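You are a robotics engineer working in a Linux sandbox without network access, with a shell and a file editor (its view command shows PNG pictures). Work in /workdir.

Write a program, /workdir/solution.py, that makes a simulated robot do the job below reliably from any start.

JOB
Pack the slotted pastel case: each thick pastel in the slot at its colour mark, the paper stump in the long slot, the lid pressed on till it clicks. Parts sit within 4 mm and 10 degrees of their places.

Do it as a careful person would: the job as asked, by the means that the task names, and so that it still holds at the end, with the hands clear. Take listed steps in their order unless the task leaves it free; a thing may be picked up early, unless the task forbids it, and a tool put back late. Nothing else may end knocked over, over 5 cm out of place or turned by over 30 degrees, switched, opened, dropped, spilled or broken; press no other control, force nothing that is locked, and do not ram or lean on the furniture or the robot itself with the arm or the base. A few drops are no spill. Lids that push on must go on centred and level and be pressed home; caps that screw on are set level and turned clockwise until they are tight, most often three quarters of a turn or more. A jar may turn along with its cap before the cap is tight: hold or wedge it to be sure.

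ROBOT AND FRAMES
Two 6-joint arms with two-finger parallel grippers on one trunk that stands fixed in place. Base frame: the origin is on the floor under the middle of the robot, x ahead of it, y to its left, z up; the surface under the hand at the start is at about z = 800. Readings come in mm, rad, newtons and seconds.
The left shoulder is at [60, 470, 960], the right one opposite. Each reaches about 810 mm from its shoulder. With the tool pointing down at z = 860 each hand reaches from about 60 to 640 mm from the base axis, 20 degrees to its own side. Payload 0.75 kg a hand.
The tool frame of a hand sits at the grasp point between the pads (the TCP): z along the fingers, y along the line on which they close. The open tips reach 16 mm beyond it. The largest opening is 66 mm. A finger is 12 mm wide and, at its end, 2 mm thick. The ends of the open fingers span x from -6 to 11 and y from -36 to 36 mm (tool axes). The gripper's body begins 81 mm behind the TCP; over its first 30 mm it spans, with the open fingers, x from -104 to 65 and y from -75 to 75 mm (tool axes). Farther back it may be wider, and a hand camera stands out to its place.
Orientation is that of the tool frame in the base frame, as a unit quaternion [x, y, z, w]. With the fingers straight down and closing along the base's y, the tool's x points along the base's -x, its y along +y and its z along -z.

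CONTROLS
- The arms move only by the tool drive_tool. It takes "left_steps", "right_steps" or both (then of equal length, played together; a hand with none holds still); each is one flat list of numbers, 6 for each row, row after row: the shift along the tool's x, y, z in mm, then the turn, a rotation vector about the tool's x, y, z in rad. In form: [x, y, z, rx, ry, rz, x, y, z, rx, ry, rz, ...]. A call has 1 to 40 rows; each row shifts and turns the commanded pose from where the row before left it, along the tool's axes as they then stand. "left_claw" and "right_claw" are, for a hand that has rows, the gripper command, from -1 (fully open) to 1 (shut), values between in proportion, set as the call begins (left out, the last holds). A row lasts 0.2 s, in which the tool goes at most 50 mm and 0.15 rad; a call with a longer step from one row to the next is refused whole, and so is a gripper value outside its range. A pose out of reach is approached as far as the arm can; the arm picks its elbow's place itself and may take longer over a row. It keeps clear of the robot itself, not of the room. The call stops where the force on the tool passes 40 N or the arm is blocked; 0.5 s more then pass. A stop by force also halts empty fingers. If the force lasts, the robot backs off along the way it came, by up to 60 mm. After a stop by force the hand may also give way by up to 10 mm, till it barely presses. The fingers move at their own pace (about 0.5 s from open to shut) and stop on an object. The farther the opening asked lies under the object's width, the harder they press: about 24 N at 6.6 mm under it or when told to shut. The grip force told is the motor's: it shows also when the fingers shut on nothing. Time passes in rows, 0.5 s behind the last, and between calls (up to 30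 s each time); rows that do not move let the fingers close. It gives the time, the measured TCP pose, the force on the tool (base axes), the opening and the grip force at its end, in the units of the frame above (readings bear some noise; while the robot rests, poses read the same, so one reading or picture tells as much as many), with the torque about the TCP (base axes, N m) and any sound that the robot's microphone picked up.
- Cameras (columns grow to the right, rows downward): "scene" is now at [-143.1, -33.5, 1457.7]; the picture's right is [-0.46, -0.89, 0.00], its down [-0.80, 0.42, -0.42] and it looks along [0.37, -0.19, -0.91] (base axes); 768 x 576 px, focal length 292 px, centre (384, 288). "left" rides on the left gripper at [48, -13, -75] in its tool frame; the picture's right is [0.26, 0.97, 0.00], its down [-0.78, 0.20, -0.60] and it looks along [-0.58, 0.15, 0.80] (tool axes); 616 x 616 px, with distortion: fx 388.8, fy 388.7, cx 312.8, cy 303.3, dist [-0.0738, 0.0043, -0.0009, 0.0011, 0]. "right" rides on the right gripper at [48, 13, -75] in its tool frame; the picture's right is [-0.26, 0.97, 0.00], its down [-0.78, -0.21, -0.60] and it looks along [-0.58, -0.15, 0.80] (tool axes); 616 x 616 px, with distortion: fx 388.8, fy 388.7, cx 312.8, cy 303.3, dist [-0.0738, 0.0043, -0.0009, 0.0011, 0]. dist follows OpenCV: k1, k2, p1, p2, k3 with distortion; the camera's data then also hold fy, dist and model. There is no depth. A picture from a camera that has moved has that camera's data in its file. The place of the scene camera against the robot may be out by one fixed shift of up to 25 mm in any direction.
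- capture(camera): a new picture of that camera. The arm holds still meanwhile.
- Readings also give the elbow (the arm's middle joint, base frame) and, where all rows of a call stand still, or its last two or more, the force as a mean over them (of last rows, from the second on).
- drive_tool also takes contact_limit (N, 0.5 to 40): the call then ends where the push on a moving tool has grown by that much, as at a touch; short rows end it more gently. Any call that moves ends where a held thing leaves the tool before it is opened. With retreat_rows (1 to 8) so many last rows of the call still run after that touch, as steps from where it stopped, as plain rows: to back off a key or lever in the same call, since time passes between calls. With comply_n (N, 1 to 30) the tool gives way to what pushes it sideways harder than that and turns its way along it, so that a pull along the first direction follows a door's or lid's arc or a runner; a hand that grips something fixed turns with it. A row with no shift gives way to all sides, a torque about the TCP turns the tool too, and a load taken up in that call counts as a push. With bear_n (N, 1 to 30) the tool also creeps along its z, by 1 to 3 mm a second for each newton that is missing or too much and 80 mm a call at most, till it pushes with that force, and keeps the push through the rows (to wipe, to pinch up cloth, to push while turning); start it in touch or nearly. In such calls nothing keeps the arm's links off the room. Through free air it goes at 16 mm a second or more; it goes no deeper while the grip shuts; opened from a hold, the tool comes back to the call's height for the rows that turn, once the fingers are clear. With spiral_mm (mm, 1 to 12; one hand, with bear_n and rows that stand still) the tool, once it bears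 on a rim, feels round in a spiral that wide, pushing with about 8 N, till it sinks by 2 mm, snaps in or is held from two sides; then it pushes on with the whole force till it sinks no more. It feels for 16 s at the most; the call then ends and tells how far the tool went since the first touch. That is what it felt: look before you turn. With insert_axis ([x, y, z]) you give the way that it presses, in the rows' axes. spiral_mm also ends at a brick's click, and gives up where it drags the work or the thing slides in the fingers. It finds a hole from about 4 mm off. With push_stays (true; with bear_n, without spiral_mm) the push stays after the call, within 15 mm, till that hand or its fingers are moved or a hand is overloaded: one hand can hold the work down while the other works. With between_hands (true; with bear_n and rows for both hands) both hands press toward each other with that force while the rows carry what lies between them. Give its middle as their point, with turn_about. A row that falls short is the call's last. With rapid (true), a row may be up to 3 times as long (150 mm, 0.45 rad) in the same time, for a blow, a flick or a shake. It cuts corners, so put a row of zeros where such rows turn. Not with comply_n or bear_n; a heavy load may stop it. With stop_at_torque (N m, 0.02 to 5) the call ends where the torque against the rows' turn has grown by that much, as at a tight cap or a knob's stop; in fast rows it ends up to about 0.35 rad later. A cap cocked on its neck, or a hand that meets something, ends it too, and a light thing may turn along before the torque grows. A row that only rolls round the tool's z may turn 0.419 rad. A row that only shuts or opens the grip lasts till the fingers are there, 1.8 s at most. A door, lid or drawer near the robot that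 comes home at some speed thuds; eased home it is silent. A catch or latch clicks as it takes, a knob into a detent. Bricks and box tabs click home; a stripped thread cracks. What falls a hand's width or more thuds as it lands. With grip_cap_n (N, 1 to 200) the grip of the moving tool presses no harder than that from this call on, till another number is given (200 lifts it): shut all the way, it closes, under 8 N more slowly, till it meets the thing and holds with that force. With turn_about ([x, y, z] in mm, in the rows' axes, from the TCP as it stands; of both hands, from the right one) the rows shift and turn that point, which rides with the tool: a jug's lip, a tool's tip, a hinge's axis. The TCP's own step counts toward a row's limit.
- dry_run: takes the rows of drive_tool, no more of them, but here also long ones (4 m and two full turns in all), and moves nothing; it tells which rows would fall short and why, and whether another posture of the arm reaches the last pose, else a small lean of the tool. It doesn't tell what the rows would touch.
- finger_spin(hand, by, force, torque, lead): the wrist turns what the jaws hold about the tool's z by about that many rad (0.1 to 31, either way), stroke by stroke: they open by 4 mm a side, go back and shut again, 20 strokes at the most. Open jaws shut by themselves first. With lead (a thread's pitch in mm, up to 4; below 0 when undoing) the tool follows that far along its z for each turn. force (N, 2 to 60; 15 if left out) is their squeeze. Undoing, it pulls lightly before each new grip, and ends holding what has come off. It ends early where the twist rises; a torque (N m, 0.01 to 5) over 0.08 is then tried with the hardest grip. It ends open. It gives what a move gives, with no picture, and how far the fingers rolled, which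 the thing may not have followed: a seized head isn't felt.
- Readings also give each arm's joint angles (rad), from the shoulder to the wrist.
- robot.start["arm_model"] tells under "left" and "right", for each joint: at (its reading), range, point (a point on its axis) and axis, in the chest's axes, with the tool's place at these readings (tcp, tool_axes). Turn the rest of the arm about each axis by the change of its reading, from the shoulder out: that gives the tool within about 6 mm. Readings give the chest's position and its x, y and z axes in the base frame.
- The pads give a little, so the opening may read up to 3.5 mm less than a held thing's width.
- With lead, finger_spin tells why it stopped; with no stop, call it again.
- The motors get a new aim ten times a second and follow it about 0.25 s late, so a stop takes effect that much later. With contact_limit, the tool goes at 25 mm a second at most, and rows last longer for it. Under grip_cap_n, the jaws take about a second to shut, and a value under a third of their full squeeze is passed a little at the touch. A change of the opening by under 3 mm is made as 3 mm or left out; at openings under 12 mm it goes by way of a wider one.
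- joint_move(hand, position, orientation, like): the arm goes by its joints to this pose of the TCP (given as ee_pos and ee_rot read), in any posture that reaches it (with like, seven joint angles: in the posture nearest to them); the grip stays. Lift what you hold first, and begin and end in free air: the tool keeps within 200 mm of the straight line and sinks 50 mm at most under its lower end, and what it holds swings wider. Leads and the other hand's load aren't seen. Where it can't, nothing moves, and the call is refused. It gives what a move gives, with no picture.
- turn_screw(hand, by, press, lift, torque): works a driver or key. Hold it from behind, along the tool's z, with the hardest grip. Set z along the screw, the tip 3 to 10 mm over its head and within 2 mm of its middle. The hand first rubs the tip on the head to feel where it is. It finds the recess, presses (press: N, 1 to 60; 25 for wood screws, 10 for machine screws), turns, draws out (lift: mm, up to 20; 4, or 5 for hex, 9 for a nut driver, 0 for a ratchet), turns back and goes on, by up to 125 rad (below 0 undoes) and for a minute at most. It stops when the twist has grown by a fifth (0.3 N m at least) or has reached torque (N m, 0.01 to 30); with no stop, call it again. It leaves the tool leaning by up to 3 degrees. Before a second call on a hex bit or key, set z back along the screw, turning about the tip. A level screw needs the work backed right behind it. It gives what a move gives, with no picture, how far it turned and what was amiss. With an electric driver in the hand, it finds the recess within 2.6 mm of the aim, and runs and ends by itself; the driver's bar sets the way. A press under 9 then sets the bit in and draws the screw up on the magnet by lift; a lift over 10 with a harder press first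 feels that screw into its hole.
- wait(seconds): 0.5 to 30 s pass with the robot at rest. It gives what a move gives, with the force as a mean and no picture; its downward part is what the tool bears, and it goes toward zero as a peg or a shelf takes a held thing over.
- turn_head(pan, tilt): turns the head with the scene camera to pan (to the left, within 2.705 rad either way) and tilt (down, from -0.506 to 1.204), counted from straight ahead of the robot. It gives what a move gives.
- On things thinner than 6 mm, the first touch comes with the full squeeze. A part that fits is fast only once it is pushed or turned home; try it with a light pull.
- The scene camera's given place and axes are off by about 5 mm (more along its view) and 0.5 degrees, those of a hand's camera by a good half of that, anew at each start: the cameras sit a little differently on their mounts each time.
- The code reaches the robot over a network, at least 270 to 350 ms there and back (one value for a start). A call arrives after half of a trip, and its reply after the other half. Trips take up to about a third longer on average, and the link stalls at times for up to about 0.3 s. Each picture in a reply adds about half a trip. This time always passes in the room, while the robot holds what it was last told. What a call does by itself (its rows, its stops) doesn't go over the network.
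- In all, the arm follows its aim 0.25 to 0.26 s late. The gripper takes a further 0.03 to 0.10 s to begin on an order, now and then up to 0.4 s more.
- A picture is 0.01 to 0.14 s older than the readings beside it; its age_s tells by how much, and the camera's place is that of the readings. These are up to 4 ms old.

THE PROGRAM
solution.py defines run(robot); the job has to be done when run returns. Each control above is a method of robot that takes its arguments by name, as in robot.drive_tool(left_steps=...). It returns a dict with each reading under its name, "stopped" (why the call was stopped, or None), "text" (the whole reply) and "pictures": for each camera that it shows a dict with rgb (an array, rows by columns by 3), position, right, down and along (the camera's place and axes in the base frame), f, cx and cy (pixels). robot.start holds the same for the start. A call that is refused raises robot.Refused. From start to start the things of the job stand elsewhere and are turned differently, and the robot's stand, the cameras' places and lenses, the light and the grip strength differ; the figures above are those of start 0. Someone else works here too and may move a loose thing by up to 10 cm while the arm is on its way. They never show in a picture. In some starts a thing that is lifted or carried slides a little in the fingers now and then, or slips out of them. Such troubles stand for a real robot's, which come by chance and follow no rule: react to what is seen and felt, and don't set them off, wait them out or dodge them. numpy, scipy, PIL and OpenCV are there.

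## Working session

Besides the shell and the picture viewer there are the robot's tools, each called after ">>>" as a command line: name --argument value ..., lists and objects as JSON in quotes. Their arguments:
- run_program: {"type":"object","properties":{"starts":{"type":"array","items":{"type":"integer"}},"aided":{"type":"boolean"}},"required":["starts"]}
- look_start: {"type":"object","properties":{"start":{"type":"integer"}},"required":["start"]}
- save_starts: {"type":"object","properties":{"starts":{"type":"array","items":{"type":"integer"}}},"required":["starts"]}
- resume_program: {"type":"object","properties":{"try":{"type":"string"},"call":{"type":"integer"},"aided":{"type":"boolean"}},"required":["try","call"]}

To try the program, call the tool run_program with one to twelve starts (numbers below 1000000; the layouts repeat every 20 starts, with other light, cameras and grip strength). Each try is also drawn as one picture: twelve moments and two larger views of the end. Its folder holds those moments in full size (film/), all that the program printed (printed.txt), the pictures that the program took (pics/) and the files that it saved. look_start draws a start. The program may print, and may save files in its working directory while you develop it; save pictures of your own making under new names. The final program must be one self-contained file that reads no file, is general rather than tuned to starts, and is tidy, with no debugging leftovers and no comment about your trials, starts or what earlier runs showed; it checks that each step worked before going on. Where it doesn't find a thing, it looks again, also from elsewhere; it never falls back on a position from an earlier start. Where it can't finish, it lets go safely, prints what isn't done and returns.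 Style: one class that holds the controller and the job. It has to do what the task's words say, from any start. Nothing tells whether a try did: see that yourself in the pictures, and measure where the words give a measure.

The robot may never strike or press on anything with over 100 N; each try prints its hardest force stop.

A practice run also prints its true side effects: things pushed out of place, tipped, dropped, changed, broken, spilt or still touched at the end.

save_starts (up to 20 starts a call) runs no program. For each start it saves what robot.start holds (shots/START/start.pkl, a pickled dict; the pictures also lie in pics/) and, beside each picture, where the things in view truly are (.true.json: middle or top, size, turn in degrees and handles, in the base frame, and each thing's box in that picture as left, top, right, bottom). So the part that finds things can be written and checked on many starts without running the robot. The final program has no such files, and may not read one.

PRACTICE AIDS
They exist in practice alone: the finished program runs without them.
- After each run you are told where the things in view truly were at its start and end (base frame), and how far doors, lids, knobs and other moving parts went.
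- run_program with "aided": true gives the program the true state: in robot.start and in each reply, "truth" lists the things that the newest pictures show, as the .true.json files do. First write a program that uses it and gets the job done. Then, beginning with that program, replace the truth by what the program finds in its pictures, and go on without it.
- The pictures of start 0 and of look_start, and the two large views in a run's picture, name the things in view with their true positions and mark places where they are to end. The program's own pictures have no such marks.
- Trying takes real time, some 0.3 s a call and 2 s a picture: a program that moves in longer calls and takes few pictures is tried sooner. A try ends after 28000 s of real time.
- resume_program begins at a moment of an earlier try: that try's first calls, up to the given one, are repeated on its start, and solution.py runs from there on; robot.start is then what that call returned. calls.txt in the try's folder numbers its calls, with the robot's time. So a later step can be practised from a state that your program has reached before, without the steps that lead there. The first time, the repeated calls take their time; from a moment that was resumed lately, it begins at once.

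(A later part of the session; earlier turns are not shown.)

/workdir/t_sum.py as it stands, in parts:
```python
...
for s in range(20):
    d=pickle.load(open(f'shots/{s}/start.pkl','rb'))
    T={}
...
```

>>> run_program --starts '[0]' --aided true

```text
start 0: the program ran to its end; ended at 59 s after 35 calls; force stops 0; side effects: none; picture: runs/002_start0/film.png
truly, at the start (base frame, mm): slotted pastel case middle [388.0, -211.0, 810.0], turned -90.0 degrees; thick cream pastel middle [321.0, 39.0, 814.0], turned -6.0 degrees; thick yellow pastel middle [412.0, 186.0, 814.0], turned -6.0 degrees; thick pink pastel middle [395.0, 31.0, 814.0], turned -6.0 degrees; thick orange pastel middle [339.0, 194.0, 814.0], turned -6.0 degrees; thick red pastel middle [334.0, 155.0, 814.0], turned -6.0 degrees; thick brown pastel middle [326.0, 78.0, 814.0], turned -6.0 degrees; thick white pastel middle [403.0, 109.0, 814.0], turned -6.0 degrees; thick grey pastel middle [421.0, 147.0, 814.0], turned 177.0 degrees; thick teal pastel middle [330.0, 117.0, 814.0], turned -6.0 degrees; thick blue pastel middle [317.0, 0.0, 814.0], turned -6.0 degrees; thick purple pastel middle [399.0, 70.0, 814.0], turned -6.0 degrees; thick black pastel middle [390.0, -8.0, 814.0], turned -6.0 degrees; thick paper stump middle [380.0, 231.0, 814.0], turned -6.0 degrees; pastel case lid middle [355.0, -507.0, 821.0], turned -87.0 degrees; ribbed sorting board middle [367.0, 113.0, 805.0], turned -96.0 degrees
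truly, at the end (base frame, mm): slotted pastel case middle [343.0, -189.0, 810.0], turned -96.0 degrees; thick cream pastel middle [321.0, 39.0, 814.0], turned -6.0 degrees; thick yellow pastel middle [412.0, 186.0, 814.0], turned -6.0 degrees; thick pink pastel middle [395.0, 31.0, 814.0], turned -6.0 degrees; thick orange pastel middle [339.0, 194.0, 814.0], turned -6.0 degrees; thick red pastel middle [334.0, 155.0, 814.0], turned -6.0 degrees; thick brown pastel middle [326.0, 78.0, 814.0], turned -6.0 degrees; thick white pastel middle [403.0, 109.0, 814.0], turned -6.0 degrees; thick grey pastel middle [421.0, 147.0, 814.0], turned 177.0 degrees; thick teal pastel middle [330.0, 117.0, 814.0], turned -6.0 degrees; thick blue pastel middle [317.0, 0.0, 814.0], turned -6.0 degrees; thick purple pastel middle [399.0, 70.0, 814.0], turned -6.0 degrees; thick black pastel middle [390.0, -8.0, 814.0], turned -6.0 degrees; thick paper stump middle [380.0, 231.0, 814.0], turned -6.0 degrees; pastel case lid middle [355.0, -507.0, 821.0], turned -87.0 degrees; ribbed sorting board middle [367.0, 113.0, 805.0], turned -96.0 degrees
hest axes: [[1.0, 0.0, 0.0], [0.0, 1.0, 0.0], [0.0, 0.0, 1.0]]
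head pan, tilt: [-0.483, 1.14]
['stopped', 'text', 'clock', 'left_ee_pos', 'left_ee_rot', 'left_wrist_force', 'left_mean force', 'left_ft_torque', 'left_width', 'left_finger_force', 'left_joint angles', 'left_elbow', 'right_ee_pos', 'right_ee_rot', 'right_wrist_force', 'right_mean force', 'right_ft_torque', 'right_width', 'right_finger_force', 'right_joint angles', 'right_elbow', "right joints allow a turn about the tool's z of", 'chest position', 'chest axes', 'head pan, tilt', 'truth', 'pictures']
cap right ['right'] None
[380, -211, 900] [] None
   err [ 0.7 -1.   4.9] [ 0.2 -0.2  0.3] [-0.9, 0.1, 3.2] 66.0 4.4
cap right ['right'] None
[350, -150, 870] [] None
   err [-3.1 -3.6  2.4] [-0.2  0.2 -0.1] [-4.2, -4.6, 0.5] 26.0 6.8
cap right ['right'] None
[350, -280, 870] [] None
   err [-1.1  0.8 -3.7] [-0.5  0.7 -0.2] [5.7, 4.5, -1.3] 17.0 9.7
cap right ['right'] None
[420, -280, 870] [] None
   err [-1.3  0.   1.6] [ 0.3 -0.2 -0.2] [-7.0, -1.9, -0.4] 0.0 12.1
cap right ['right'] None
[390, -211, 930] [] None
   err [ 0.2 -2.4  1.4] [-0.1 -0.5 -0.1] [-7.4, -6.0, -0.4] 66.0 15.0
cap right ['right'] None
[390, -211, 900] [] None
   err [-0.4 -0.8 -6.4] [-0.9  0.9 -0.6] [7.6, 5.5, -0.6] 66.0 20.2
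cap right ['right'] None
[390, -300, 900] [] None
   err [-1.   1.  -3.4] [-0.2  0.8  0.3] [7.0, 4.2, -1.3] 66.0 27.3
cap right ['right'] None
[355, -507, 950] [] None
   err [-0.3  2.2 -3.3] [ 0.7  0.3 -0.5] [5.6, 0.1, -2.7] 66.0 31.2
cap right ['right'] None
[300, -420, 890] [] None
   err [0.9 2.3 3.5] [ 0.7 -0.4 -0.4] [-0.1, -0.1, 3.5] 66.0 34.8
cap right ['right'] None
[330, -507, 890] [] None
   err [-2.9  2.8 -0.7] [ 0.3 -0.2 -0.2] [-4.9, 1.1, 0.2] 33.0 38.3
cap right ['right'] None
[330, -400, 1000] [] None
   err [-2.9 -1.3 -5.3] [ 0.5  0.9 -0.3] [1.3, -0.2, -4.2] 66.0 41.4
cap right ['right'] None
[380, 113, 950] [] None
   err [-0.5 -0.3  0.3] [0.2 0.2 0. ] [4.7, -4.8, 2.0] 66.0 43.9
cap left ['left'] None
[330, 113, 880] [] None
   err [-0.5  0.8 -6.3] [ 0.6  0.5 -0.1] [6.4, -8.6, -1.7] 30.0 46.5
cap left ['left'] None
[390, 200, 880] [] None
   err [ 0.9 -1.3 -5.9] [0.5 0.6 0.1] [7.6, -6.7, -1.5] 30.0 49.2
cap left ['left'] None
[390, 150, 880] [] None
   err [-0.3  1.3  2.3] [-0.3 -0.1  0.5] [-6.1, 5.0, -0.3] 30.0 53.6
cap left ['left'] None
[390, 150, 1000] [] None
   err [ -0.7   1.  -10.7] [ 0.8  0.9 -0.1] [1.7, -0.9, -4.6] 66.0 57.9
cap left ['left'] None
cap scene ['scene'] None
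taken
```

View /workdir/runs/002_start0/film.png

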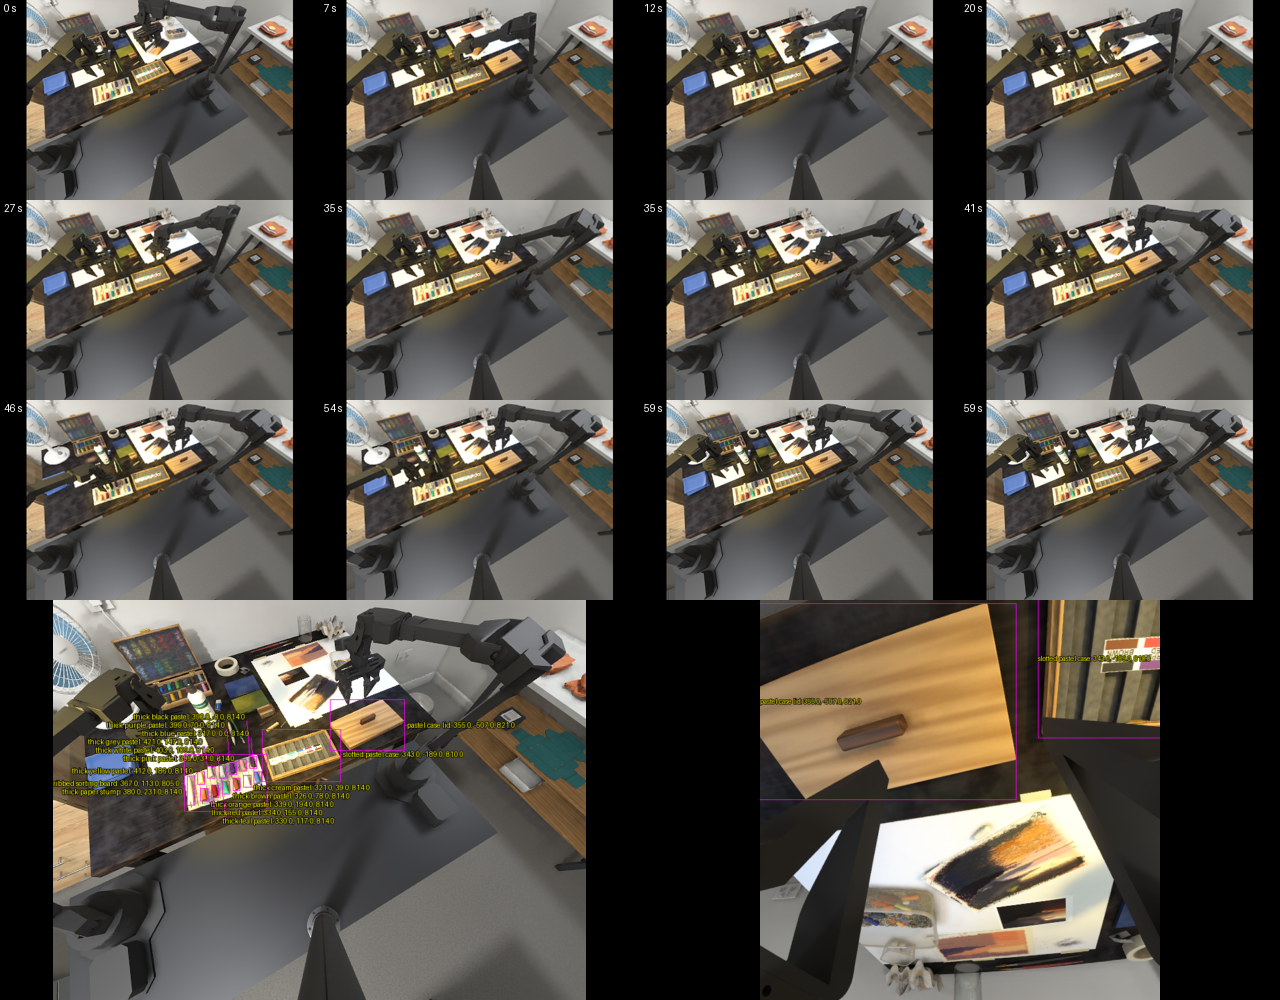

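```bash
cd /workdir; cat > mont.py <<'E'
import sys,cv2,numpy as np
def mont(files,out,cols=3,crop=None,scale=1.0):
    ims=[]
    for f in files:
        im=cv2.imread(f) if isinstance(f,str) else f
        if crop: im=im[crop[1]:crop[3],crop[0]:crop[2]]
        if scale!=1: im=cv2.resize(im,None,fx=scale,fy=scale,interpolation=cv2.INTER_AREA if scale<1 else cv2.INTER_CUBIC)
        im=im.copy()
        if isinstance(f,str): cv2.putText(im,f.split('/')[-1][:-4],(3,12),0,0.45,(0,255,255),1)
        ims.append(im)
    h=max(i.shape[0] for i in ims);w=max(i.shape[1] for i in ims)
    ims=[np.pad(i,((0,h-i.shape[0]),(0,w-i.shape[1]),(0,0))) for i in ims]
    while len(ims)%cols: ims.append(np.zeros_like(ims[0]))
    cv2.imwrite(out,np.vstack([np.hstack(ims[i:i+cols]) for i in range(0,len(ims),cols)]))
if __name__=='__main__':
    mont(sys.argv[3:],sys.argv[1],int(sys.argv[2]))
E
P=runs/002_start0/pics; python3 mont.py pics/a.png 3 $P/002_right.png $P/004_right.png $P/007_right.png $P/009_right.png $P/012_right.png $P/014_right.png; python3 mont.py pics/b.png 3 $P/017_right.png $P/020_right.png $P/025_right.png $P/027_right.png $P/035_left.png $P/037_left.png
```

```text
(no output)
```

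View /workdir/pics/a.png

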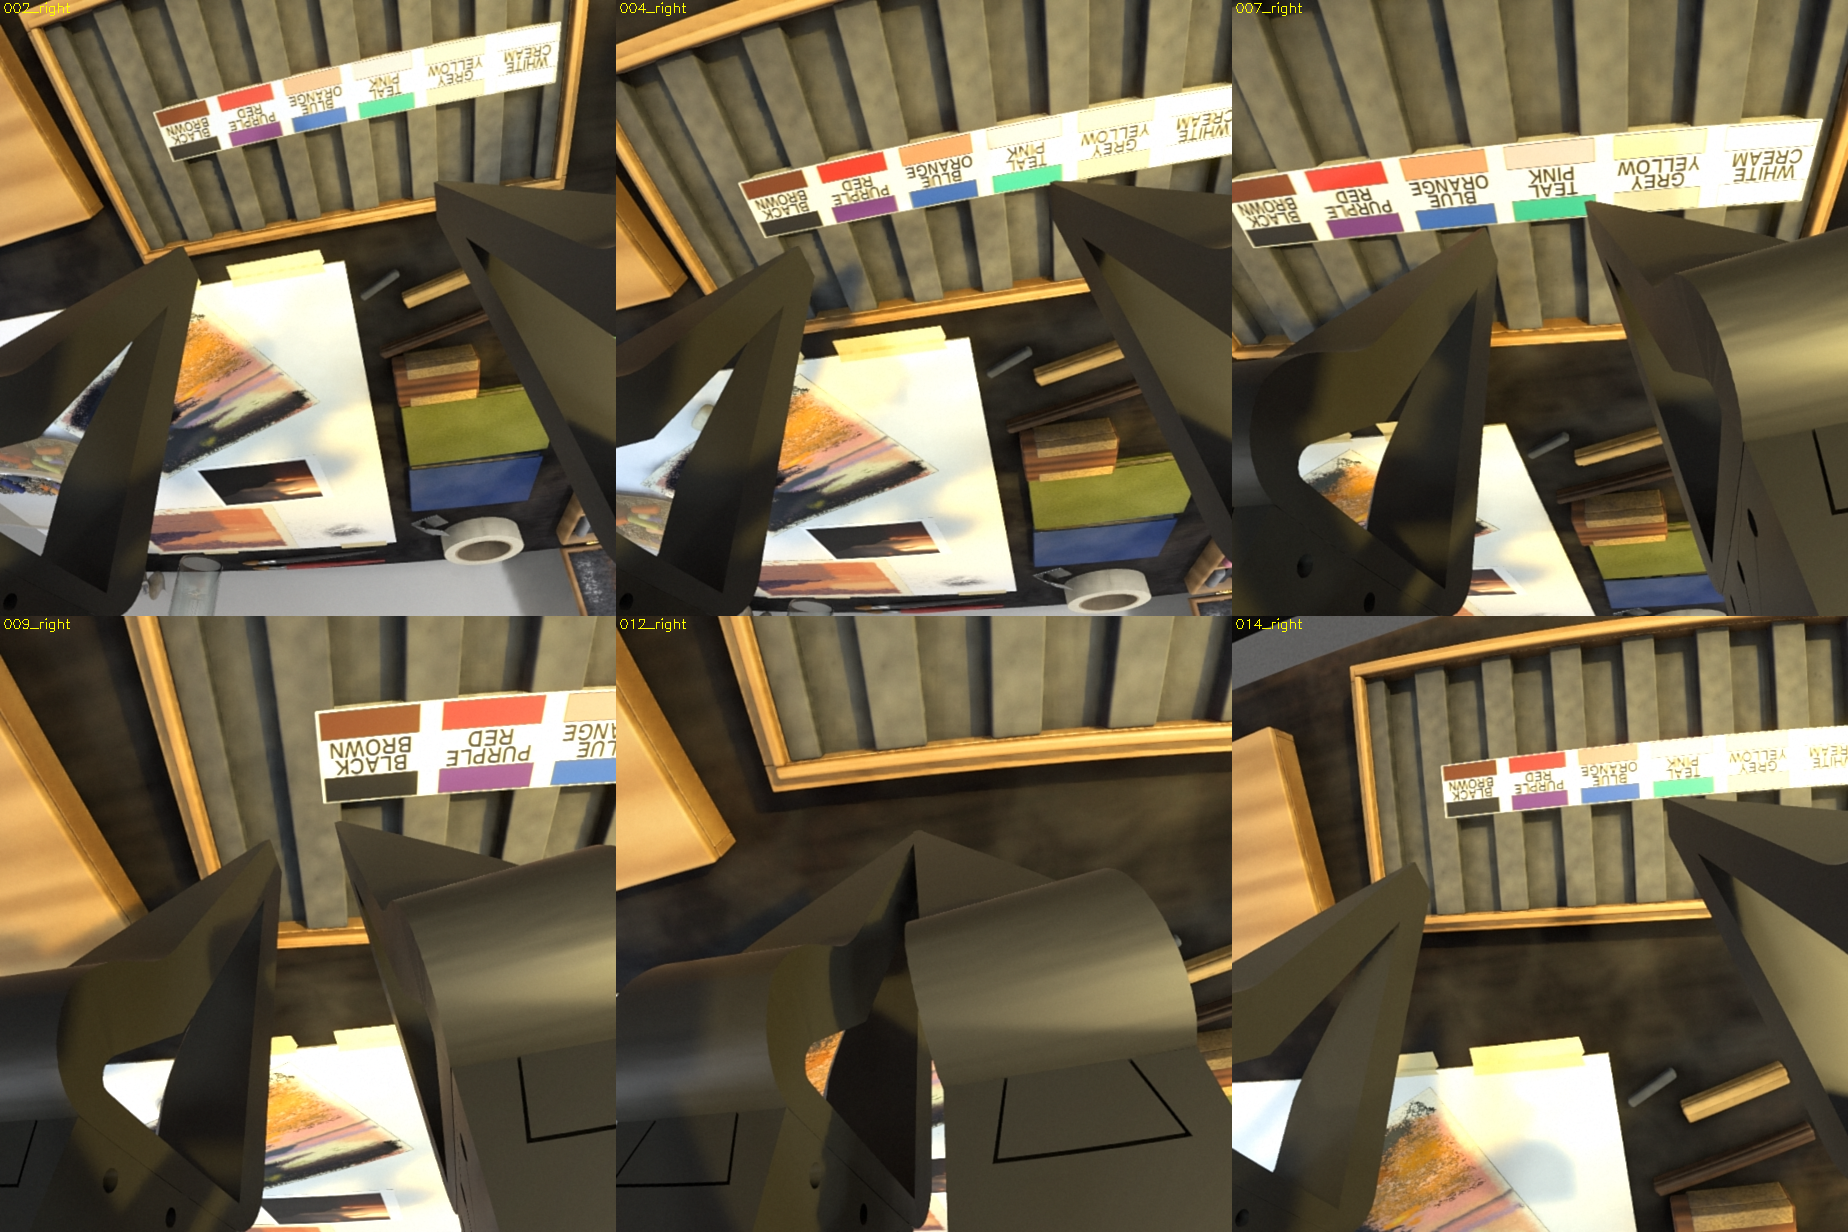

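View /workdir/pics/b.png

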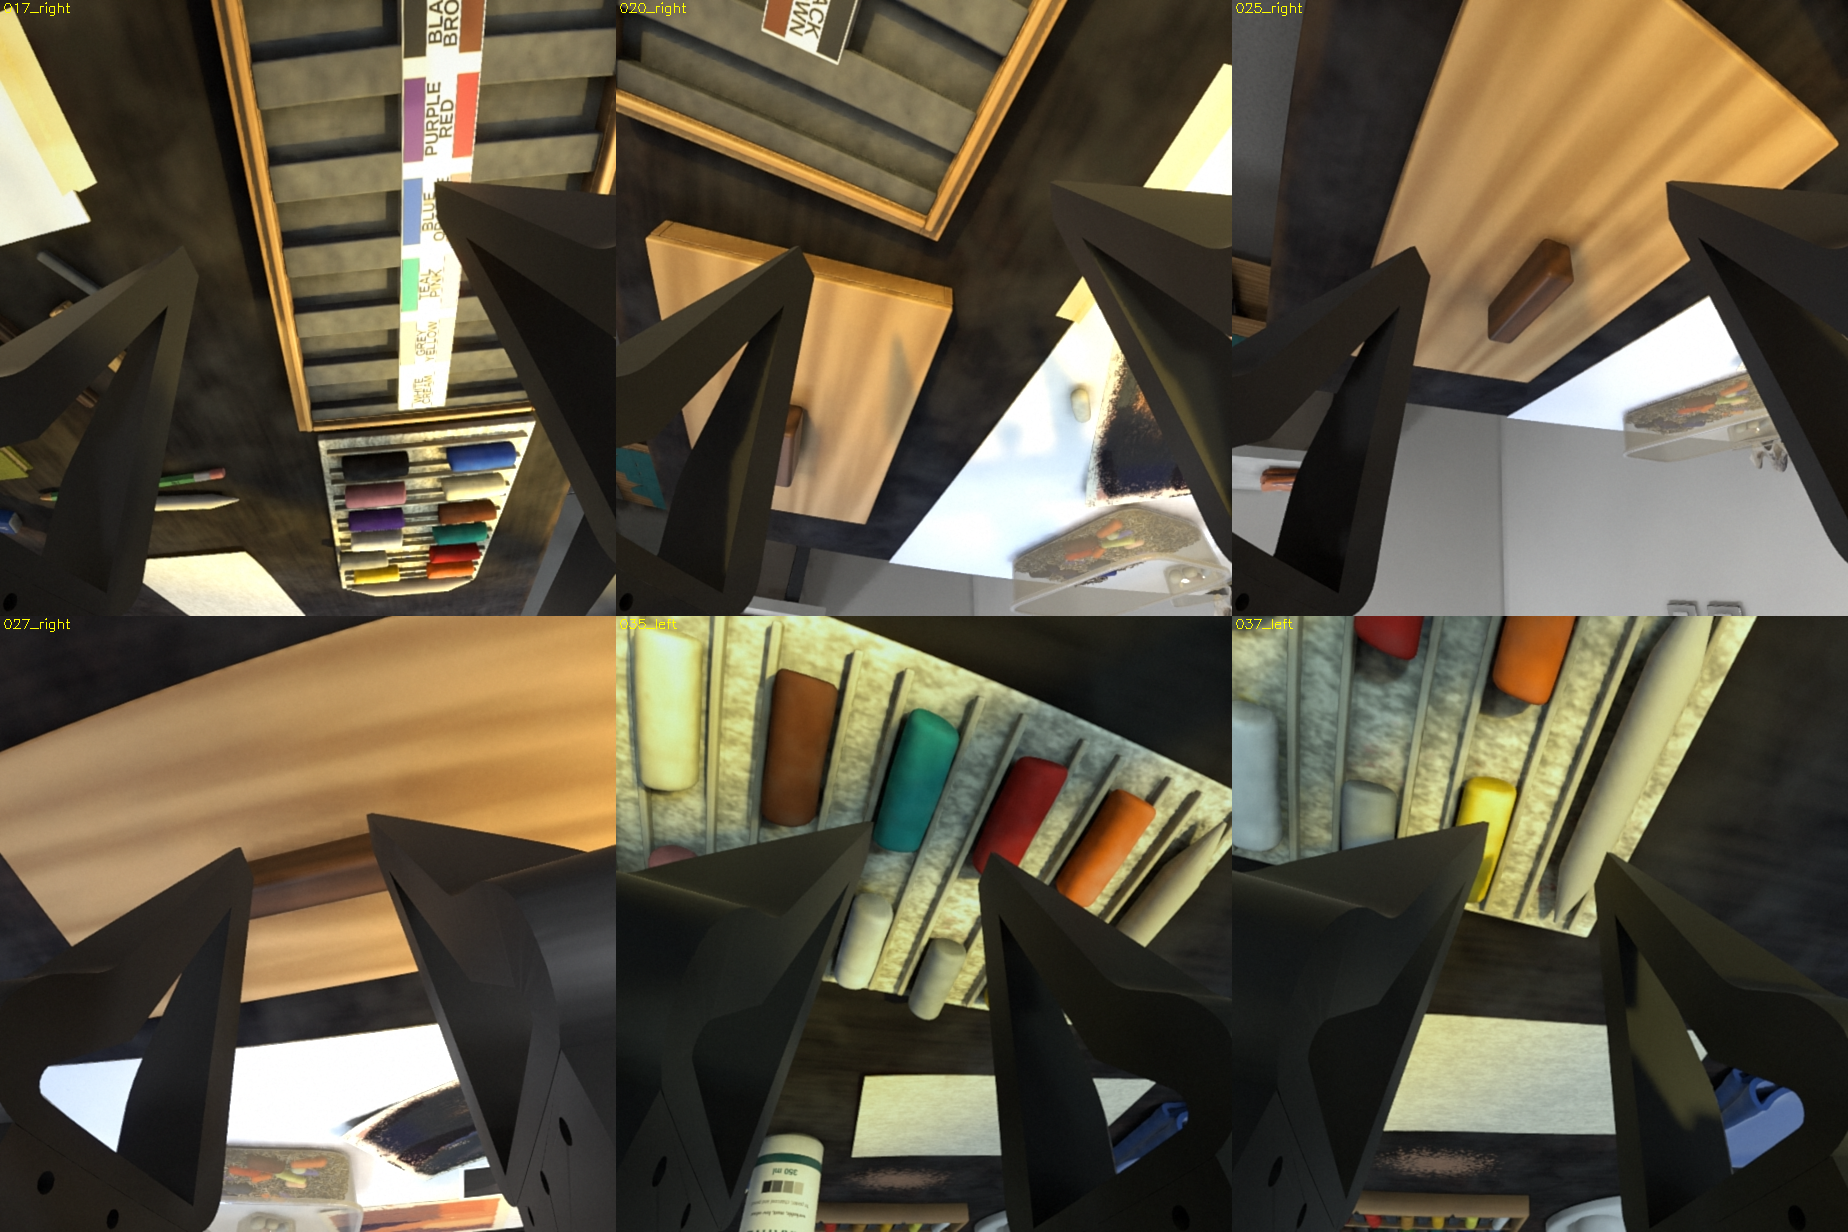

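```bash
cd /workdir; cat > zoom.py <<'E'
import sys,cv2,numpy as np
def zoom(f,x0,y0,x1,y1,k,step=10,gain=1.0):
    im=cv2.imread(f) if isinstance(f,str) else f
    z=cv2.resize(im[y0:y1,x0:x1],None,fx=k,fy=k,interpolation=cv2.INTER_CUBIC)
    if gain!=1: z=np.clip(255*(z/255.)**(1/gain),0,255).astype(np.uint8)
    for x in range(-(-x0//step)*step,x1,step):
        X=int((x-x0+.5)*k); cv2.line(z,(X,0),(X,6),(0,255,255)); 
        if x%(2*step)==0: cv2.putText(z,str(x),(X-10,17),0,.35,(0,255,255))
    for y in range(-(-y0//step)*step,y1,step):
        Y=int((y-y0+.5)*k); cv2.line(z,(0,Y),(6,Y),(0,255,255)); 
        if y%(2*step)==0: cv2.putText(z,str(y),(8,Y+3),0,.35,(0,255,255))
    return z
E
python3 -c "
from zoom import *;from mont import mont
P='runs/002_start0/pics/'
mont([zoom(P+'012_right.png',110,80,260,200,4,gain=1.3),zoom(P+'020_right.png',240,140,390,260,4,gain=1.3),zoom(P+'020_right.png',10,190,160,310,4),zoom(P+'020_right.png',0,20,150,140,4,gain=1.3)],'pics/a.png',2)"
```

```text
(no output)
```

View /workdir/pics/a.png

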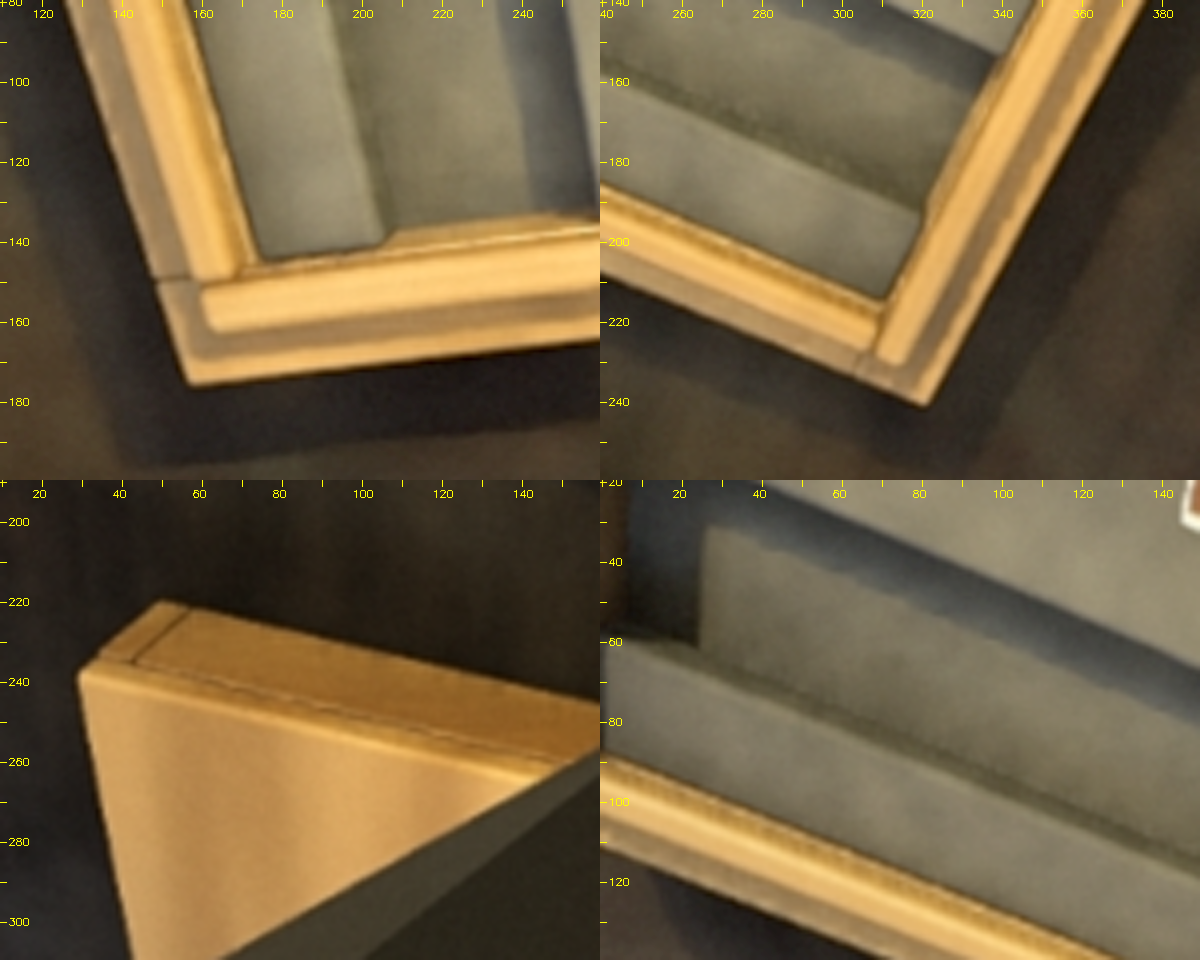

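```bash
cd /workdir; cat > g.py <<'E'
import numpy as np, cv2, json, pickle
from scipy.spatial.transform import Rotation as Rot
from scipy.optimize import least_squares
def T_of(R,p):
    T=np.eye(4);T[:3,:3]=R;T[:3,3]=p;return T
def inv(T): return T_of(T[:3,:3].T,-T[:3,:3].T@T[:3,3])
def exp6(x): return T_of(Rot.from_rotvec(x[3:]).as_matrix(),x[:3])
def log6(T): return np.r_[T[:3,3],Rot.from_matrix(T[:3,:3]).as_rotvec()]
def ap(T,P): return np.asarray(P,float)@T[:3,:3].T+T[:3,3]
def camT(p):
    R=np.array([p['right'],p['down'],p['along']],float).T
    return T_of(Rot.from_matrix(R).as_matrix(),p['position'])
def proj(p,Pc):
    x=Pc[...,0]/Pc[...,2];y=Pc[...,1]/Pc[...,2]
    k1,k2,p1,p2,k3=p.get('dist',[0]*5)
    r2=np.minimum(x*x+y*y,4);d=1+k1*r2+k2*r2*r2
    return np.stack([p['f']*(x*d+2*p1*x*y+p2*(r2+2*x*x))+p['cx'],p.get('fy',p['f'])*(y*d+p1*(r2+2*y*y)+2*p2*x*y)+p['cy']],-1)
def rays(p,uv):
    K=np.array([[p['f'],0,p['cx']],[0,p.get('fy',p['f']),p['cy']],[0,0,1]])
    n=cv2.undistortPointsIter(np.asarray(uv,float).reshape(-1,1,2),K,np.array(p.get('dist',[0]*5),float),None,None,(3,20,1e-6)).reshape(-1,2)
    return np.c_[n,np.ones(len(n))]
def onplane(p,T,uv,z):
    d=rays(p,uv)@T[:3,:3].T
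    return T[:3,3]+d*((z-T[2,3])/d[:,2])[:,None]
def rectify(p,T,z,x0,x1,y0,y1,s):
    X,Y=np.meshgrid(np.arange(x0,x1,s),np.arange(y1,y0,-s))
    uv=proj(p,ap(inv(T),np.stack([X,Y,X*0+z],-1))).astype(np.float32)
    return cv2.remap(p['rgb'],uv[...,0],uv[...,1],cv2.INTER_CUBIC)
def objT(t,z=800): return T_of(Rot.from_euler('z',t['yaw'],degrees=True).as_matrix(),[*t['centre'][:2],z])
def toolT(r,h): return T_of(Rot.from_quat(r[h+'_ee_rot']).as_matrix(),r[h+'_ee_pos'])
E
python3 - <<'E'
from g import *
from zoom import zoom
from mont import mont
f='shots/5/pics/000_right.png'
mont([zoom(f,20,60,100,120,5),zoom(f,420,5,500,65,5),zoom(f,405,225,485,285,5),zoom(f,90,230,170,290,5)],'pics/a.png',4)
E
```

```text
(no output)
```

View /workdir/pics/a.png

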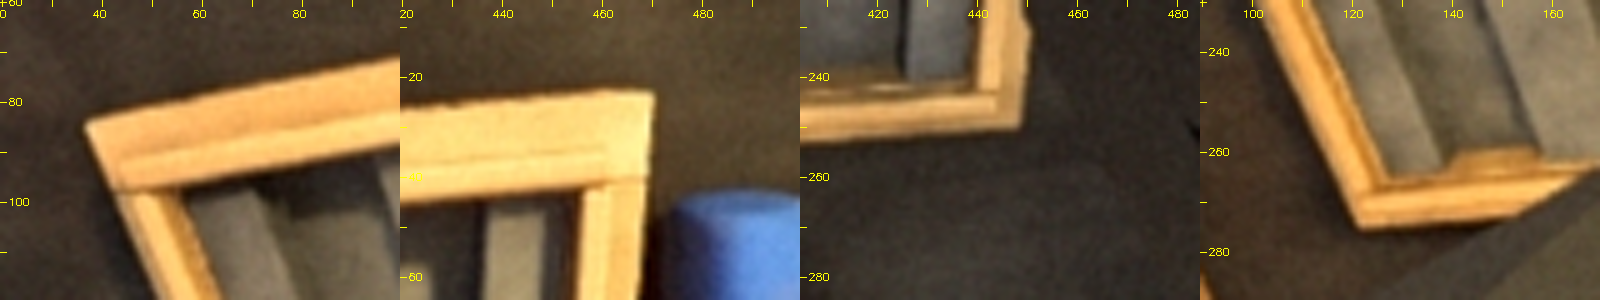

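```bash
cd /workdir; python3 - <<'E'
from g import *
from zoom import zoom
from mont import mont
d=pickle.load(open('shots/5/start.pkl','rb'));p=d['pictures']['right']
t=[x for x in json.load(open('shots/5/pics/000_right.true.json'))['things'] if 'slotted' in x['name']][0]
Tc=objT(t);T0=inv(Tc)@camT(p)
P=np.array([[137,-75.5,14],[-137,-75.5,14],[-137,75.5,14],[137,75.5,16]]);uv=np.array([[36.5,84],[470,23],[448.5,250],[121,275.5]])
print(proj(p,ap(inv(T0),P)))
r=least_squares(lambda x:(proj(p,ap(inv(T0@exp6(x)),P))-uv).ravel(),np.zeros(6));print(r.x[:3],np.degrees(r.x[3:]),r.fun)
T=T0@exp6(r.x);print(T[:3,3])
im=rectify(p,T,13,-145,145,-85,85,.2)[...,::-1].copy()
for x in range(-140,141,10):
    X=int((x+145)/.2);cv2.line(im,(X,0),(X,8),(0,255,255));cv2.putText(im,str(x),(X-12,20),0,.4,(0,255,255))
for y in range(-80,81,10):
    X=int((85-y)/.2);cv2.line(im,(0,X),(8,X),(0,255,255));cv2.putText(im,str(y),(10,X+4),0,.4,(0,255,255))
cv2.imwrite('pics/a.png',im)
E
```

```text
[[ 34.79341851 113.28514702]
 [450.89840368  24.72439237]
 [446.91163347 247.99299844]
 [126.17536843 294.61958865]]
[-1.40971845 -3.31735013  3.02136225] [-1.5657367   0.75419418 -3.70819559] [ 0.11171337  0.08130363  0.16869303 -0.12589598 -0.2744008   0.00346838
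 -0.07335772  0.06905624]
[-58.35476582 -86.93924839 283.4170628 ]
```

View /workdir/pics/a.png

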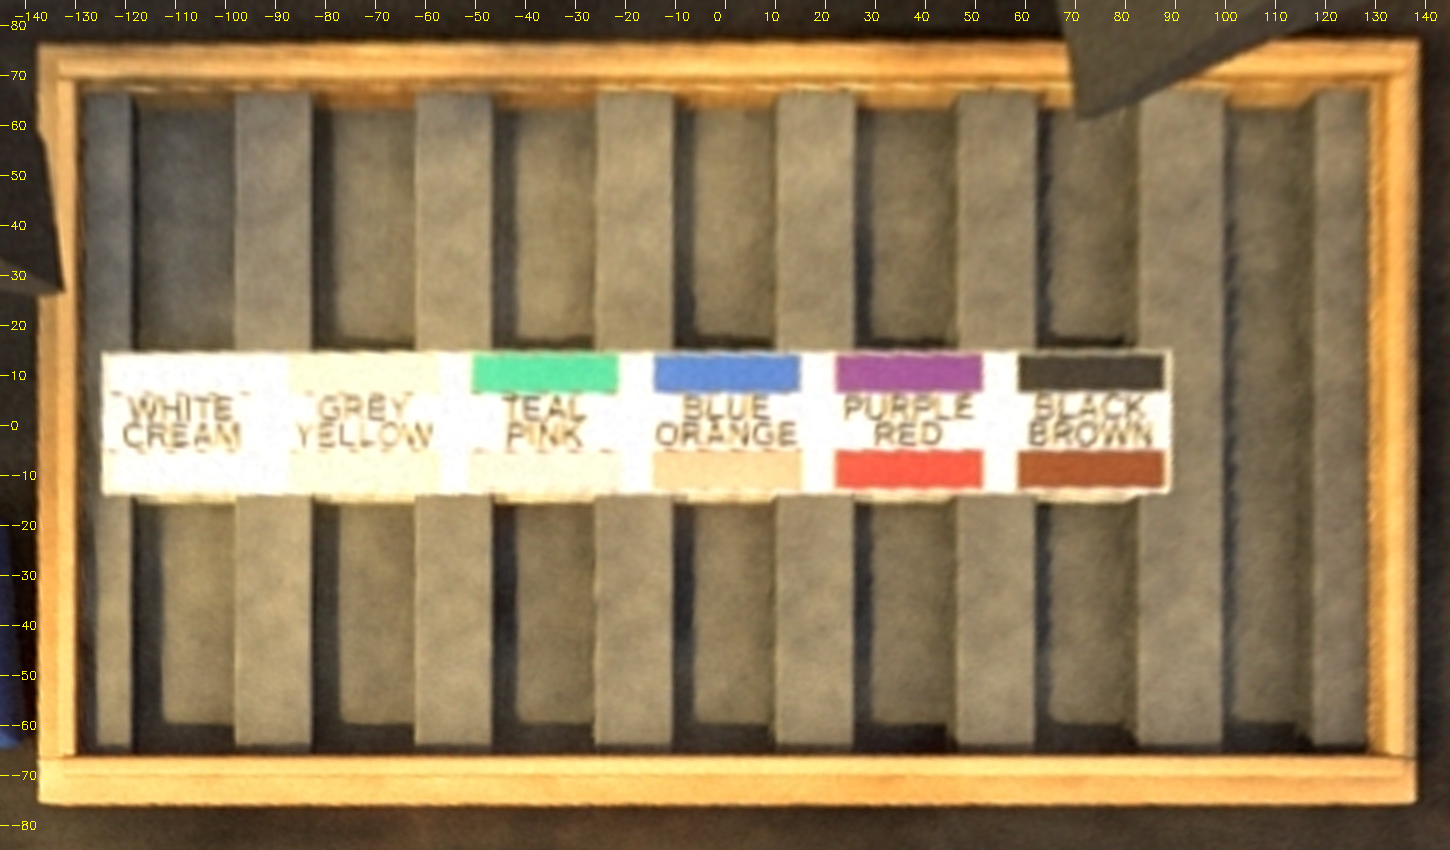

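```bash
cd /workdir; cat > fitcase.py <<'E'
from g import *
from scipy.ndimage import map_coordinates
Q0=dict(zs=14.,zl=13.,zlip=20.,lu0=-124.,lu1=88.,lv=14.,sw=15.,s0=5.5,s1=13.3,zr=12.5,hw=10.5,iu=129.,iv=67.5,L=137.,W=75.5,lw=9.5,lc=108.)
def edges(q,eye):
    """points, outward normal(in the plane; bright->dark), channel, name"""
    E=[]
    def seg(a,b,n,ch,name,step=4):
        a=np.array(a,float);b=np.array(b,float);k=max(1,int(round(np.linalg.norm(b[:2]-a[:2])/step))) if isinstance(step,(int,float)) else step[0]
        for t in (np.arange(k)+.5)/k: E.append((a+t*(b-a),(b-a)/np.linalg.norm(b-a),np.array([*n,0.]),ch,name))
    L,W=q['L'],q['W']
    for s in(-1,1):
        z=0 if s*eye[1]>W else q['zs']
        seg([-L+4,s*W,z],[L-4,s*W,z],[0,s],0,'out',[50])
        z=0 if s*eye[0]>L else q['zs']
        seg([s*L,-W+4,z],[s*L,W-4,z],[s,0],0,'out',[28])
        if s*eye[0]<q['iu']-10: seg([s*q['iu'],-60,q['zr']],[s*q['iu'],60,q['zr']],[-s,0],0,'in',[20])
        for i in range(6):
            u=-90+36*i
            if s*eye[1]<q['iv']-10: seg([u-4,s*q['iv'],q['zr']],[u+4,s*q['iv'],q['zr']],[0,-s],0,'in',[3])
            if i<5: seg([u-4,s*q['lv'],q['zl']],[u+4,s*q['lv'],q['zl']],[0,s],1,'lab',[4])
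    seg([q['lu0'],-11,q['zl']],[q['lu0'],11,q['zl']],[-1,0],1,'lab',[8])
    seg([q['lu1'],-3,q['zl']],[q['lu1'],3,q['zl']],[1,0],1,'lab',[3])
    for i,s in [(2,1),(3,1),(4,1),(5,1),(4,-1),(5,-1),(3,-1)]:
        u=-108+36*i
        for e in(-1,1):
            if i==5 and e==1: continue
            seg([u+e*q['sw'],s*7,q['zl']],[u+e*q['sw'],s*12,q['zl']],[-e,0],2,'sw',[4])
        seg([u-12,s*q['s0'],q['zl']],[u+12,s*q['s0'],q['zl']],[0,s],2,'sw',[6])
    for i in range(7):
        u=-108+36*i if i<6 else q['lc'];hw=q['hw'] if i<6 else q['lw']
        for e in(-1,1):
            for s in(-1,1):
                seg([u+e*hw,s*20,q['zr']],[u+e*hw,s*56,q['zr']],[-e,0],3,'rib',[4])
    return [np.array(x) for x in zip(*E)]
def fingers(p,h,width):
    # rough mask through generous polygons in the tool frame
    Tt=T_of(np.array([[.26,.97,0],[-.78,.2,-.6],[-.58,.15,.8]]).T if h=='left' else np.array([[-.26,.97,0],[-.78,-.21,-.6],[-.58,-.15,.8]]).T,[48,-13 if h=='left' else 13,-75])
    m=np.zeros((616,616),np.uint8)
    for s in(-1,1):
        P=np.array([[x,s*(width/2+y),z] for z,xs,ys in[(19,(-8,7),(-2,5)),(-45,(-22,22),(-2,42))] for x in xs for y in ys])
        uv=proj({**p,'dist':[0]*5},ap(inv(Tt),P))
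        cv2.fillConvexPoly(m,cv2.convexHull(uv.astype(np.int32)),1)
    return m
def chans(p):
    im=cv2.GaussianBlur(p['rgb'].astype(np.float32),(0,0),.7)
    return [im[...,0]-.7*im[...,2],im.mean(2),im.min(2),im.mean(2)]
def search(p,T,q,rng,C,mask,ribs=False):
    P,D,N,ch,name=edges(q,T[:3,3]);Ti=inv(T);Pc=ap(Ti,P)
    uv=proj(p,Pc);t=proj(p,ap(Ti,P+D*.1))-uv;t/=np.linalg.norm(t,axis=1)[:,None];n=np.c_[-t[:,1],t[:,0]]
    n*=np.sign(((proj(p,ap(Ti,P+N*.1))-uv)*n).sum(1))[:,None]
    ok=(Pc[:,2]>10)&(uv>3).all(1)&(uv<612).all(1)
    ok[ok]&=mask[uv[ok,1].astype(int),uv[ok,0].astype(int)]==0
    if not ribs: ok&=ch!=3
    s=np.arange(-rng-1,rng+1.01,.5);S=uv[:,None]+s[None,:,None]*n[:,None]
    prof=np.zeros(S.shape[:2])
    for c in range(4):
        k=ch==c
        for o in(-1,0,1): prof[k]+=map_coordinates(C[c],[S[k,:,1]+o*t[k,1:2],S[k,:,0]+o*t[k,:1]],order=1,mode='nearest')/3
    g=prof[:,:-2]-prof[:,2:];g=g*np.exp(-.5*(s[1:-1]/rng)**2*.5);j=np.clip(g.argmax(1),1,g.shape[1]-2);i=np.arange(len(j))
    a,b,c=g[i,j-1],g[i,j],g[i,j+1];off=s[1:-1][j]+.25*np.clip((a-c)/np.minimum(a-2*b+c,-1e-6),-2,2)
    ok&=b>np.where(ch==3,3,7)
    return np.nonzero(ok)[0],(uv+off[:,None]*n)[ok],n[ok]
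def resid(p,T,q,eye,m):
    P=edges(q,eye)[0][m[0]]
    return ((proj(p,ap(inv(T),P))-m[1])*m[2]).sum(1)
def track(p,T,q,mask,rs=(24,16,10,6,4,3)):
    C=chans(p)
    for rng in rs:
        m=search(p,T,q,rng,C,mask);P=edges(q,T[:3,3])[0][m[0]]
        r=least_squares(lambda x:np.r_[((proj(p,ap(inv(T@exp6(x)),P))-m[1])*m[2]).sum(1),x[:3]/10,x[3:]*20],np.zeros(6),loss='cauchy',f_scale=rng/5,x_scale=[1,1,1,.01,.01,.01])
        T=T@exp6(r.x)
    return T,len(m[0]),(abs(r.fun)<1).mean()
def draw(p,T,q):
    im=p['rgb'][...,::-1].copy();P=edges(q,T[:3,3])[0];Pc=ap(inv(T),P)
    for u in proj(p,Pc[Pc[:,2]>10]): cv2.circle(im,tuple((u*16).astype(int)),12,(255,0,255),-1,cv2.LINE_AA,4)
    return im
def views():
    V=[]
    L=pickle.load(open('runs/002_start0/log.pkl','rb'))
    for tag,r in L:
        if 'right_width' in r: last=r
        if 'right' in r['pictures']:
            t=[x for x in r['truth'] if 'slotted' in x['name']][0]
            V.append(dict(s=0,p=r['pictures']['right'],r=last,Tc=objT(t),h='right'))
    V=V[:9]
    for s in [1,2,5,6,7,8,10,12,13,15,17,11,14,19]:
        r=pickle.load(open(f'shots/{s}/start.pkl','rb'))
        t=[x for x in json.load(open(f'shots/{s}/pics/000_right.true.json'))['things'] if 'slotted' in x['name']][0]
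        V.append(dict(s=s,p=r['pictures']['right'],r=r,Tc=objT(t),h='right'))
    return V
if __name__=='__main__':
    V=views();rg=np.random.default_rng(0);E0=np.eye(4)
    for v in V:
        v['mask']=fingers(v['p'],'right',v['r']['right_width']);T0=inv(v['Tc'])@camT(v['p']);Tt=inv(v['Tc'])@toolT(v['r'],'right')
        best=None
        for k in range(14):
            x=rg.normal(size=6)*[2,2,2,.025,.025,.05]
            E=E0 if k==0 else (E0@exp6(x/3) if v['s']==0 and v is not V[0] else exp6(x))
            T,n,f=track(v['p'],Tt@E@inv(Tt)@T0,Q0,v['mask'])
            if best is None or n*f>best[1]*best[2]: best=(T,n,f)
        v['T']=best[0];E=inv(Tt)@v['T']@inv(T0)@Tt
        if v['s']==0:E0=E
        e=log6(E);print(v['s'],best[1],round(best[2],2),e[:3].round(1),np.degrees(e[3:]).round(1))
    pickle.dump(V,open('V.pkl','wb'))
E
time python3 fitcase.py
```

```text
0 323 0.88 [-2.   0.4  0.7] [ 1.8 -0.4 -2.3]
0 264 0.79 [-2.3  0.2  0.4] [ 1.7 -0.3 -2.7]
0 210 0.77 [-1.7  0.4  1.5] [ 2.  -0.8 -2.7]
0 150 0.73 [-2.6 -1.2  2.2] [ 1.2 -1.5 -3. ]
0 112 0.69 [-3.8  0.3  1.4] [ 2.4  1.  -2.9]
0 46 0.88 [-9.8 -3.3 19.2] [ 6.6  4.1 -1.6]
0 250 0.81 [-4.2 -0.2 -0.6] [ 2.1  0.5 -2.1]
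0 204 0.8 [-0.  -0.8  1.2] [ 0.1  1.  -3. ]
0 78 0.7 [-3.1  2.1  0.9] [ 1.8 -1.3 -2.9]
1 270 0.89 [0.8 1.5 8.1] [0.6 1.6 1.4]
2 304 0.82 [2.7 7.6 2.7] [ 1.5 -3.  -1. ]
5 321 0.87 [0.1 0.8 4.5] [ 2.3 -1.4 -3.3]
6 305 0.89 [ 1.2 -1.3  0. ] [-0.2  1.8  0.7]
7 265 0.93 [-7.8 -0.3 10.4] [ 0.9  1.7 -0.9]
8 305 0.91 [-1.3  1.5  4.1] [ 2.5 -1.   7.1]
10 316 0.91 [-1.   7.6  2.5] [ 2.8 -3.  -4.3]
12 288 0.86 [0.2 1.3 2.4] [ 1.8  0.4 -1.6]
13 273 0.91 [ 3.  -2.1  1.1] [1.1 2.2 1.4]
15 294 0.9 [-2.3 -3.8 -0.1] [ 2.1 -0.8 -1.6]
17 298 0.89 [ 3.2 -0.5 -0.1] [-1.2  1.6  3.5]
11 274 0.9 [ 0.2  0.4 10. ] [ 2.7 -2.8 -0.4]
14 256 0.94 [1.5 1.2 3.1] [-1.7  0.7  1.5]
19 246 0.91 [-1.7  4.   6.5] [ 1.9 -1.6  1.9]
real	0m28.485s
user	0m28.244s
sys	0m0.420s
```

```bash
cd /workdir; cat > ba.py <<'E'
from fitcase import *
from mont import mont
V=pickle.load(open('V.pkl','rb'));del V[5]
q=dict(Q0);names=['zs','zl','lu0','lu1','lv','sw','s0','zr','hw','iu','iv','lw','lc','W']
from scipy.sparse import lil_matrix
for it in range(3):
    M=[search(v['p'],v['T'],q,3,chans(v['p']),v['mask'],True) for v in V]
    eyes=[v['T'][:3,3].copy() for v in V]
    B=[]
    for m,e in zip(M,eyes):
        P0=edges(q,e)[0][m[0]]
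        B.append((P0,np.stack([(edges({**q,n:q[n]+.01},e)[0][m[0]]-P0)*100 for n in names],-1)))
    k=len(names)
    def f(x): return np.concatenate([((proj(v['p'],ap(inv(v['T']@exp6(x[k+6*i:k+6*i+6]*[1,1,1,.01,.01,.01])),B[i][0]+B[i][1]@x[:k]))-M[i][1])*M[i][2]).sum(1) for i,v in enumerate(V)])
    r=least_squares(f,np.zeros(k+6*len(V)),loss='cauchy',f_scale=.5,max_nfev=15)
    for i,n in enumerate(names): q[n]+=r.x[i]
    for i,v in enumerate(V): v['T']=v['T']@exp6(r.x[k+6*i:k+6*i+6]*[1,1,1,.01,.01,.01])
    print({n:round(float(q[n]),2) for n in names},np.median(abs(r.fun)))
nm=np.concatenate([edges(q,e)[4][m[0]] for m,e in zip(M,eyes)])
for n in set(nm): print(n,np.median(r.fun[nm==n]).round(2),np.median(abs(r.fun[nm==n])).round(2),(abs(r.fun[nm==n])<1).mean().round(2))
for v in V:
    T0=inv(v['Tc'])@camT(v['p']);Tt=inv(v['Tc'])@toolT(v['r'],'right');e=log6(inv(Tt)@v['T']@inv(T0)@Tt);print(v['s'],e[:3].round(1),np.degrees(e[3:]).round(1))
pickle.dump((V,q),open('V2.pkl','wb'))
mont([draw(V[i]['p'],V[i]['T'],q)[:380] for i in(1,3,6,7)],'pics/a.png',2,scale=1.3)
E
time python3 ba.py
```

```text
{'zs': 12.31, 'zl': 13.15, 'lu0': -123.79, 'lu1': 88.03, 'lv': 14.09, 'sw': 14.58, 's0': 5.8, 'zr': 11.57, 'hw': 10.4, 'iu': 128.33, 'iv': 66.59, 'lw': 9.15, 'lc': 108.05, 'W': 75.44} 0.14796131687117475
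{'zs': 12.17, 'zl': 13.15, 'lu0': -123.78, 'lu1': 88.02, 'lv': 14.1, 'sw': 14.55, 's0': 5.82, 'zr': 11.48, 'hw': 10.39, 'iu': 128.28, 'iv': 66.54, 'lw': 9.13, 'lc': 108.05, 'W': 75.44} 0.1420598444674899
{'zs': 12.15, 'zl': 13.14, 'lu0': -123.77, 'lu1': 88.02, 'lv': 14.1, 'sw': 14.55, 's0': 5.82, 'zr': 11.47, 'hw': 10.39, 'iu': 128.28, 'iv': 66.54, 'lw': 9.12, 'lc': 108.05, 'W': 75.44} 0.14121863772123303
lab -0.03 0.16 0.99
rib 0.0 0.12 1.0
in 0.01 0.23 0.74
sw -0.05 0.22 0.97
out -0.01 0.09 1.0
0 [-4.  -1.7  2.3] [ 1.4 -0.  -2.4]
0 [-3.3 -1.2  2.3] [ 1.4  0.  -2.7]
0 [-3.3 -0.9  2.4] [ 1.4  0.  -2.9]
0 [-3.8 -1.2  2.3] [ 1.2 -0.2 -3. ]
0 [-3.2 -1.2  2.3] [ 1.   0.1 -3.2]
0 [-3.9 -1.3  0.9] [ 1.7  0.1 -2.3]
0 [-0.3 -1.2  2.1] [-0.4  1.2 -3. ]
0 [-3.7  0.9  2.5] [ 1.  -0.9 -3. ]
1 [-4.7 -2.6  4.4] [0.  2.8 1. ]
2 [0.7 4.8 3.3] [ 0.8 -2.4 -1. ]
5 [-2.1 -1.7  5.2] [ 1.7 -0.8 -3.4]
6 [-0.8 -3.5  1.3] [-0.7  2.3  0.6]
7 [-11.2  -2.1  10.8] [ 0.6  2.3 -1. ]
8 [-2.8 -1.2  4.9] [ 1.8 -0.4  7. ]
10 [-3.4  5.   2.5] [ 2.3 -2.4 -4.4]
12 [-1.7  1.   3.8] [ 1.7  0.8 -1.6]
13 [-0.2 -5.7  0.9] [0.6 2.9 1.2]
15 [-4.2 -4.4  1.2] [ 2.  -0.4 -1.6]
17 [ 1.3 -2.8  1.3] [-1.6  2.1  3.4]
11 [-3.  -0.7  7. ] [ 2.4 -1.7 -0.4]
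14 [-2.6  0.9  0.9] [-1.9  1.9  1.5]
19 [-5.2  1.5  2.9] [ 1.5 -0.4  1.7]
real	0m10.940s
user	0m15.162s
sys	0m0.188s
```

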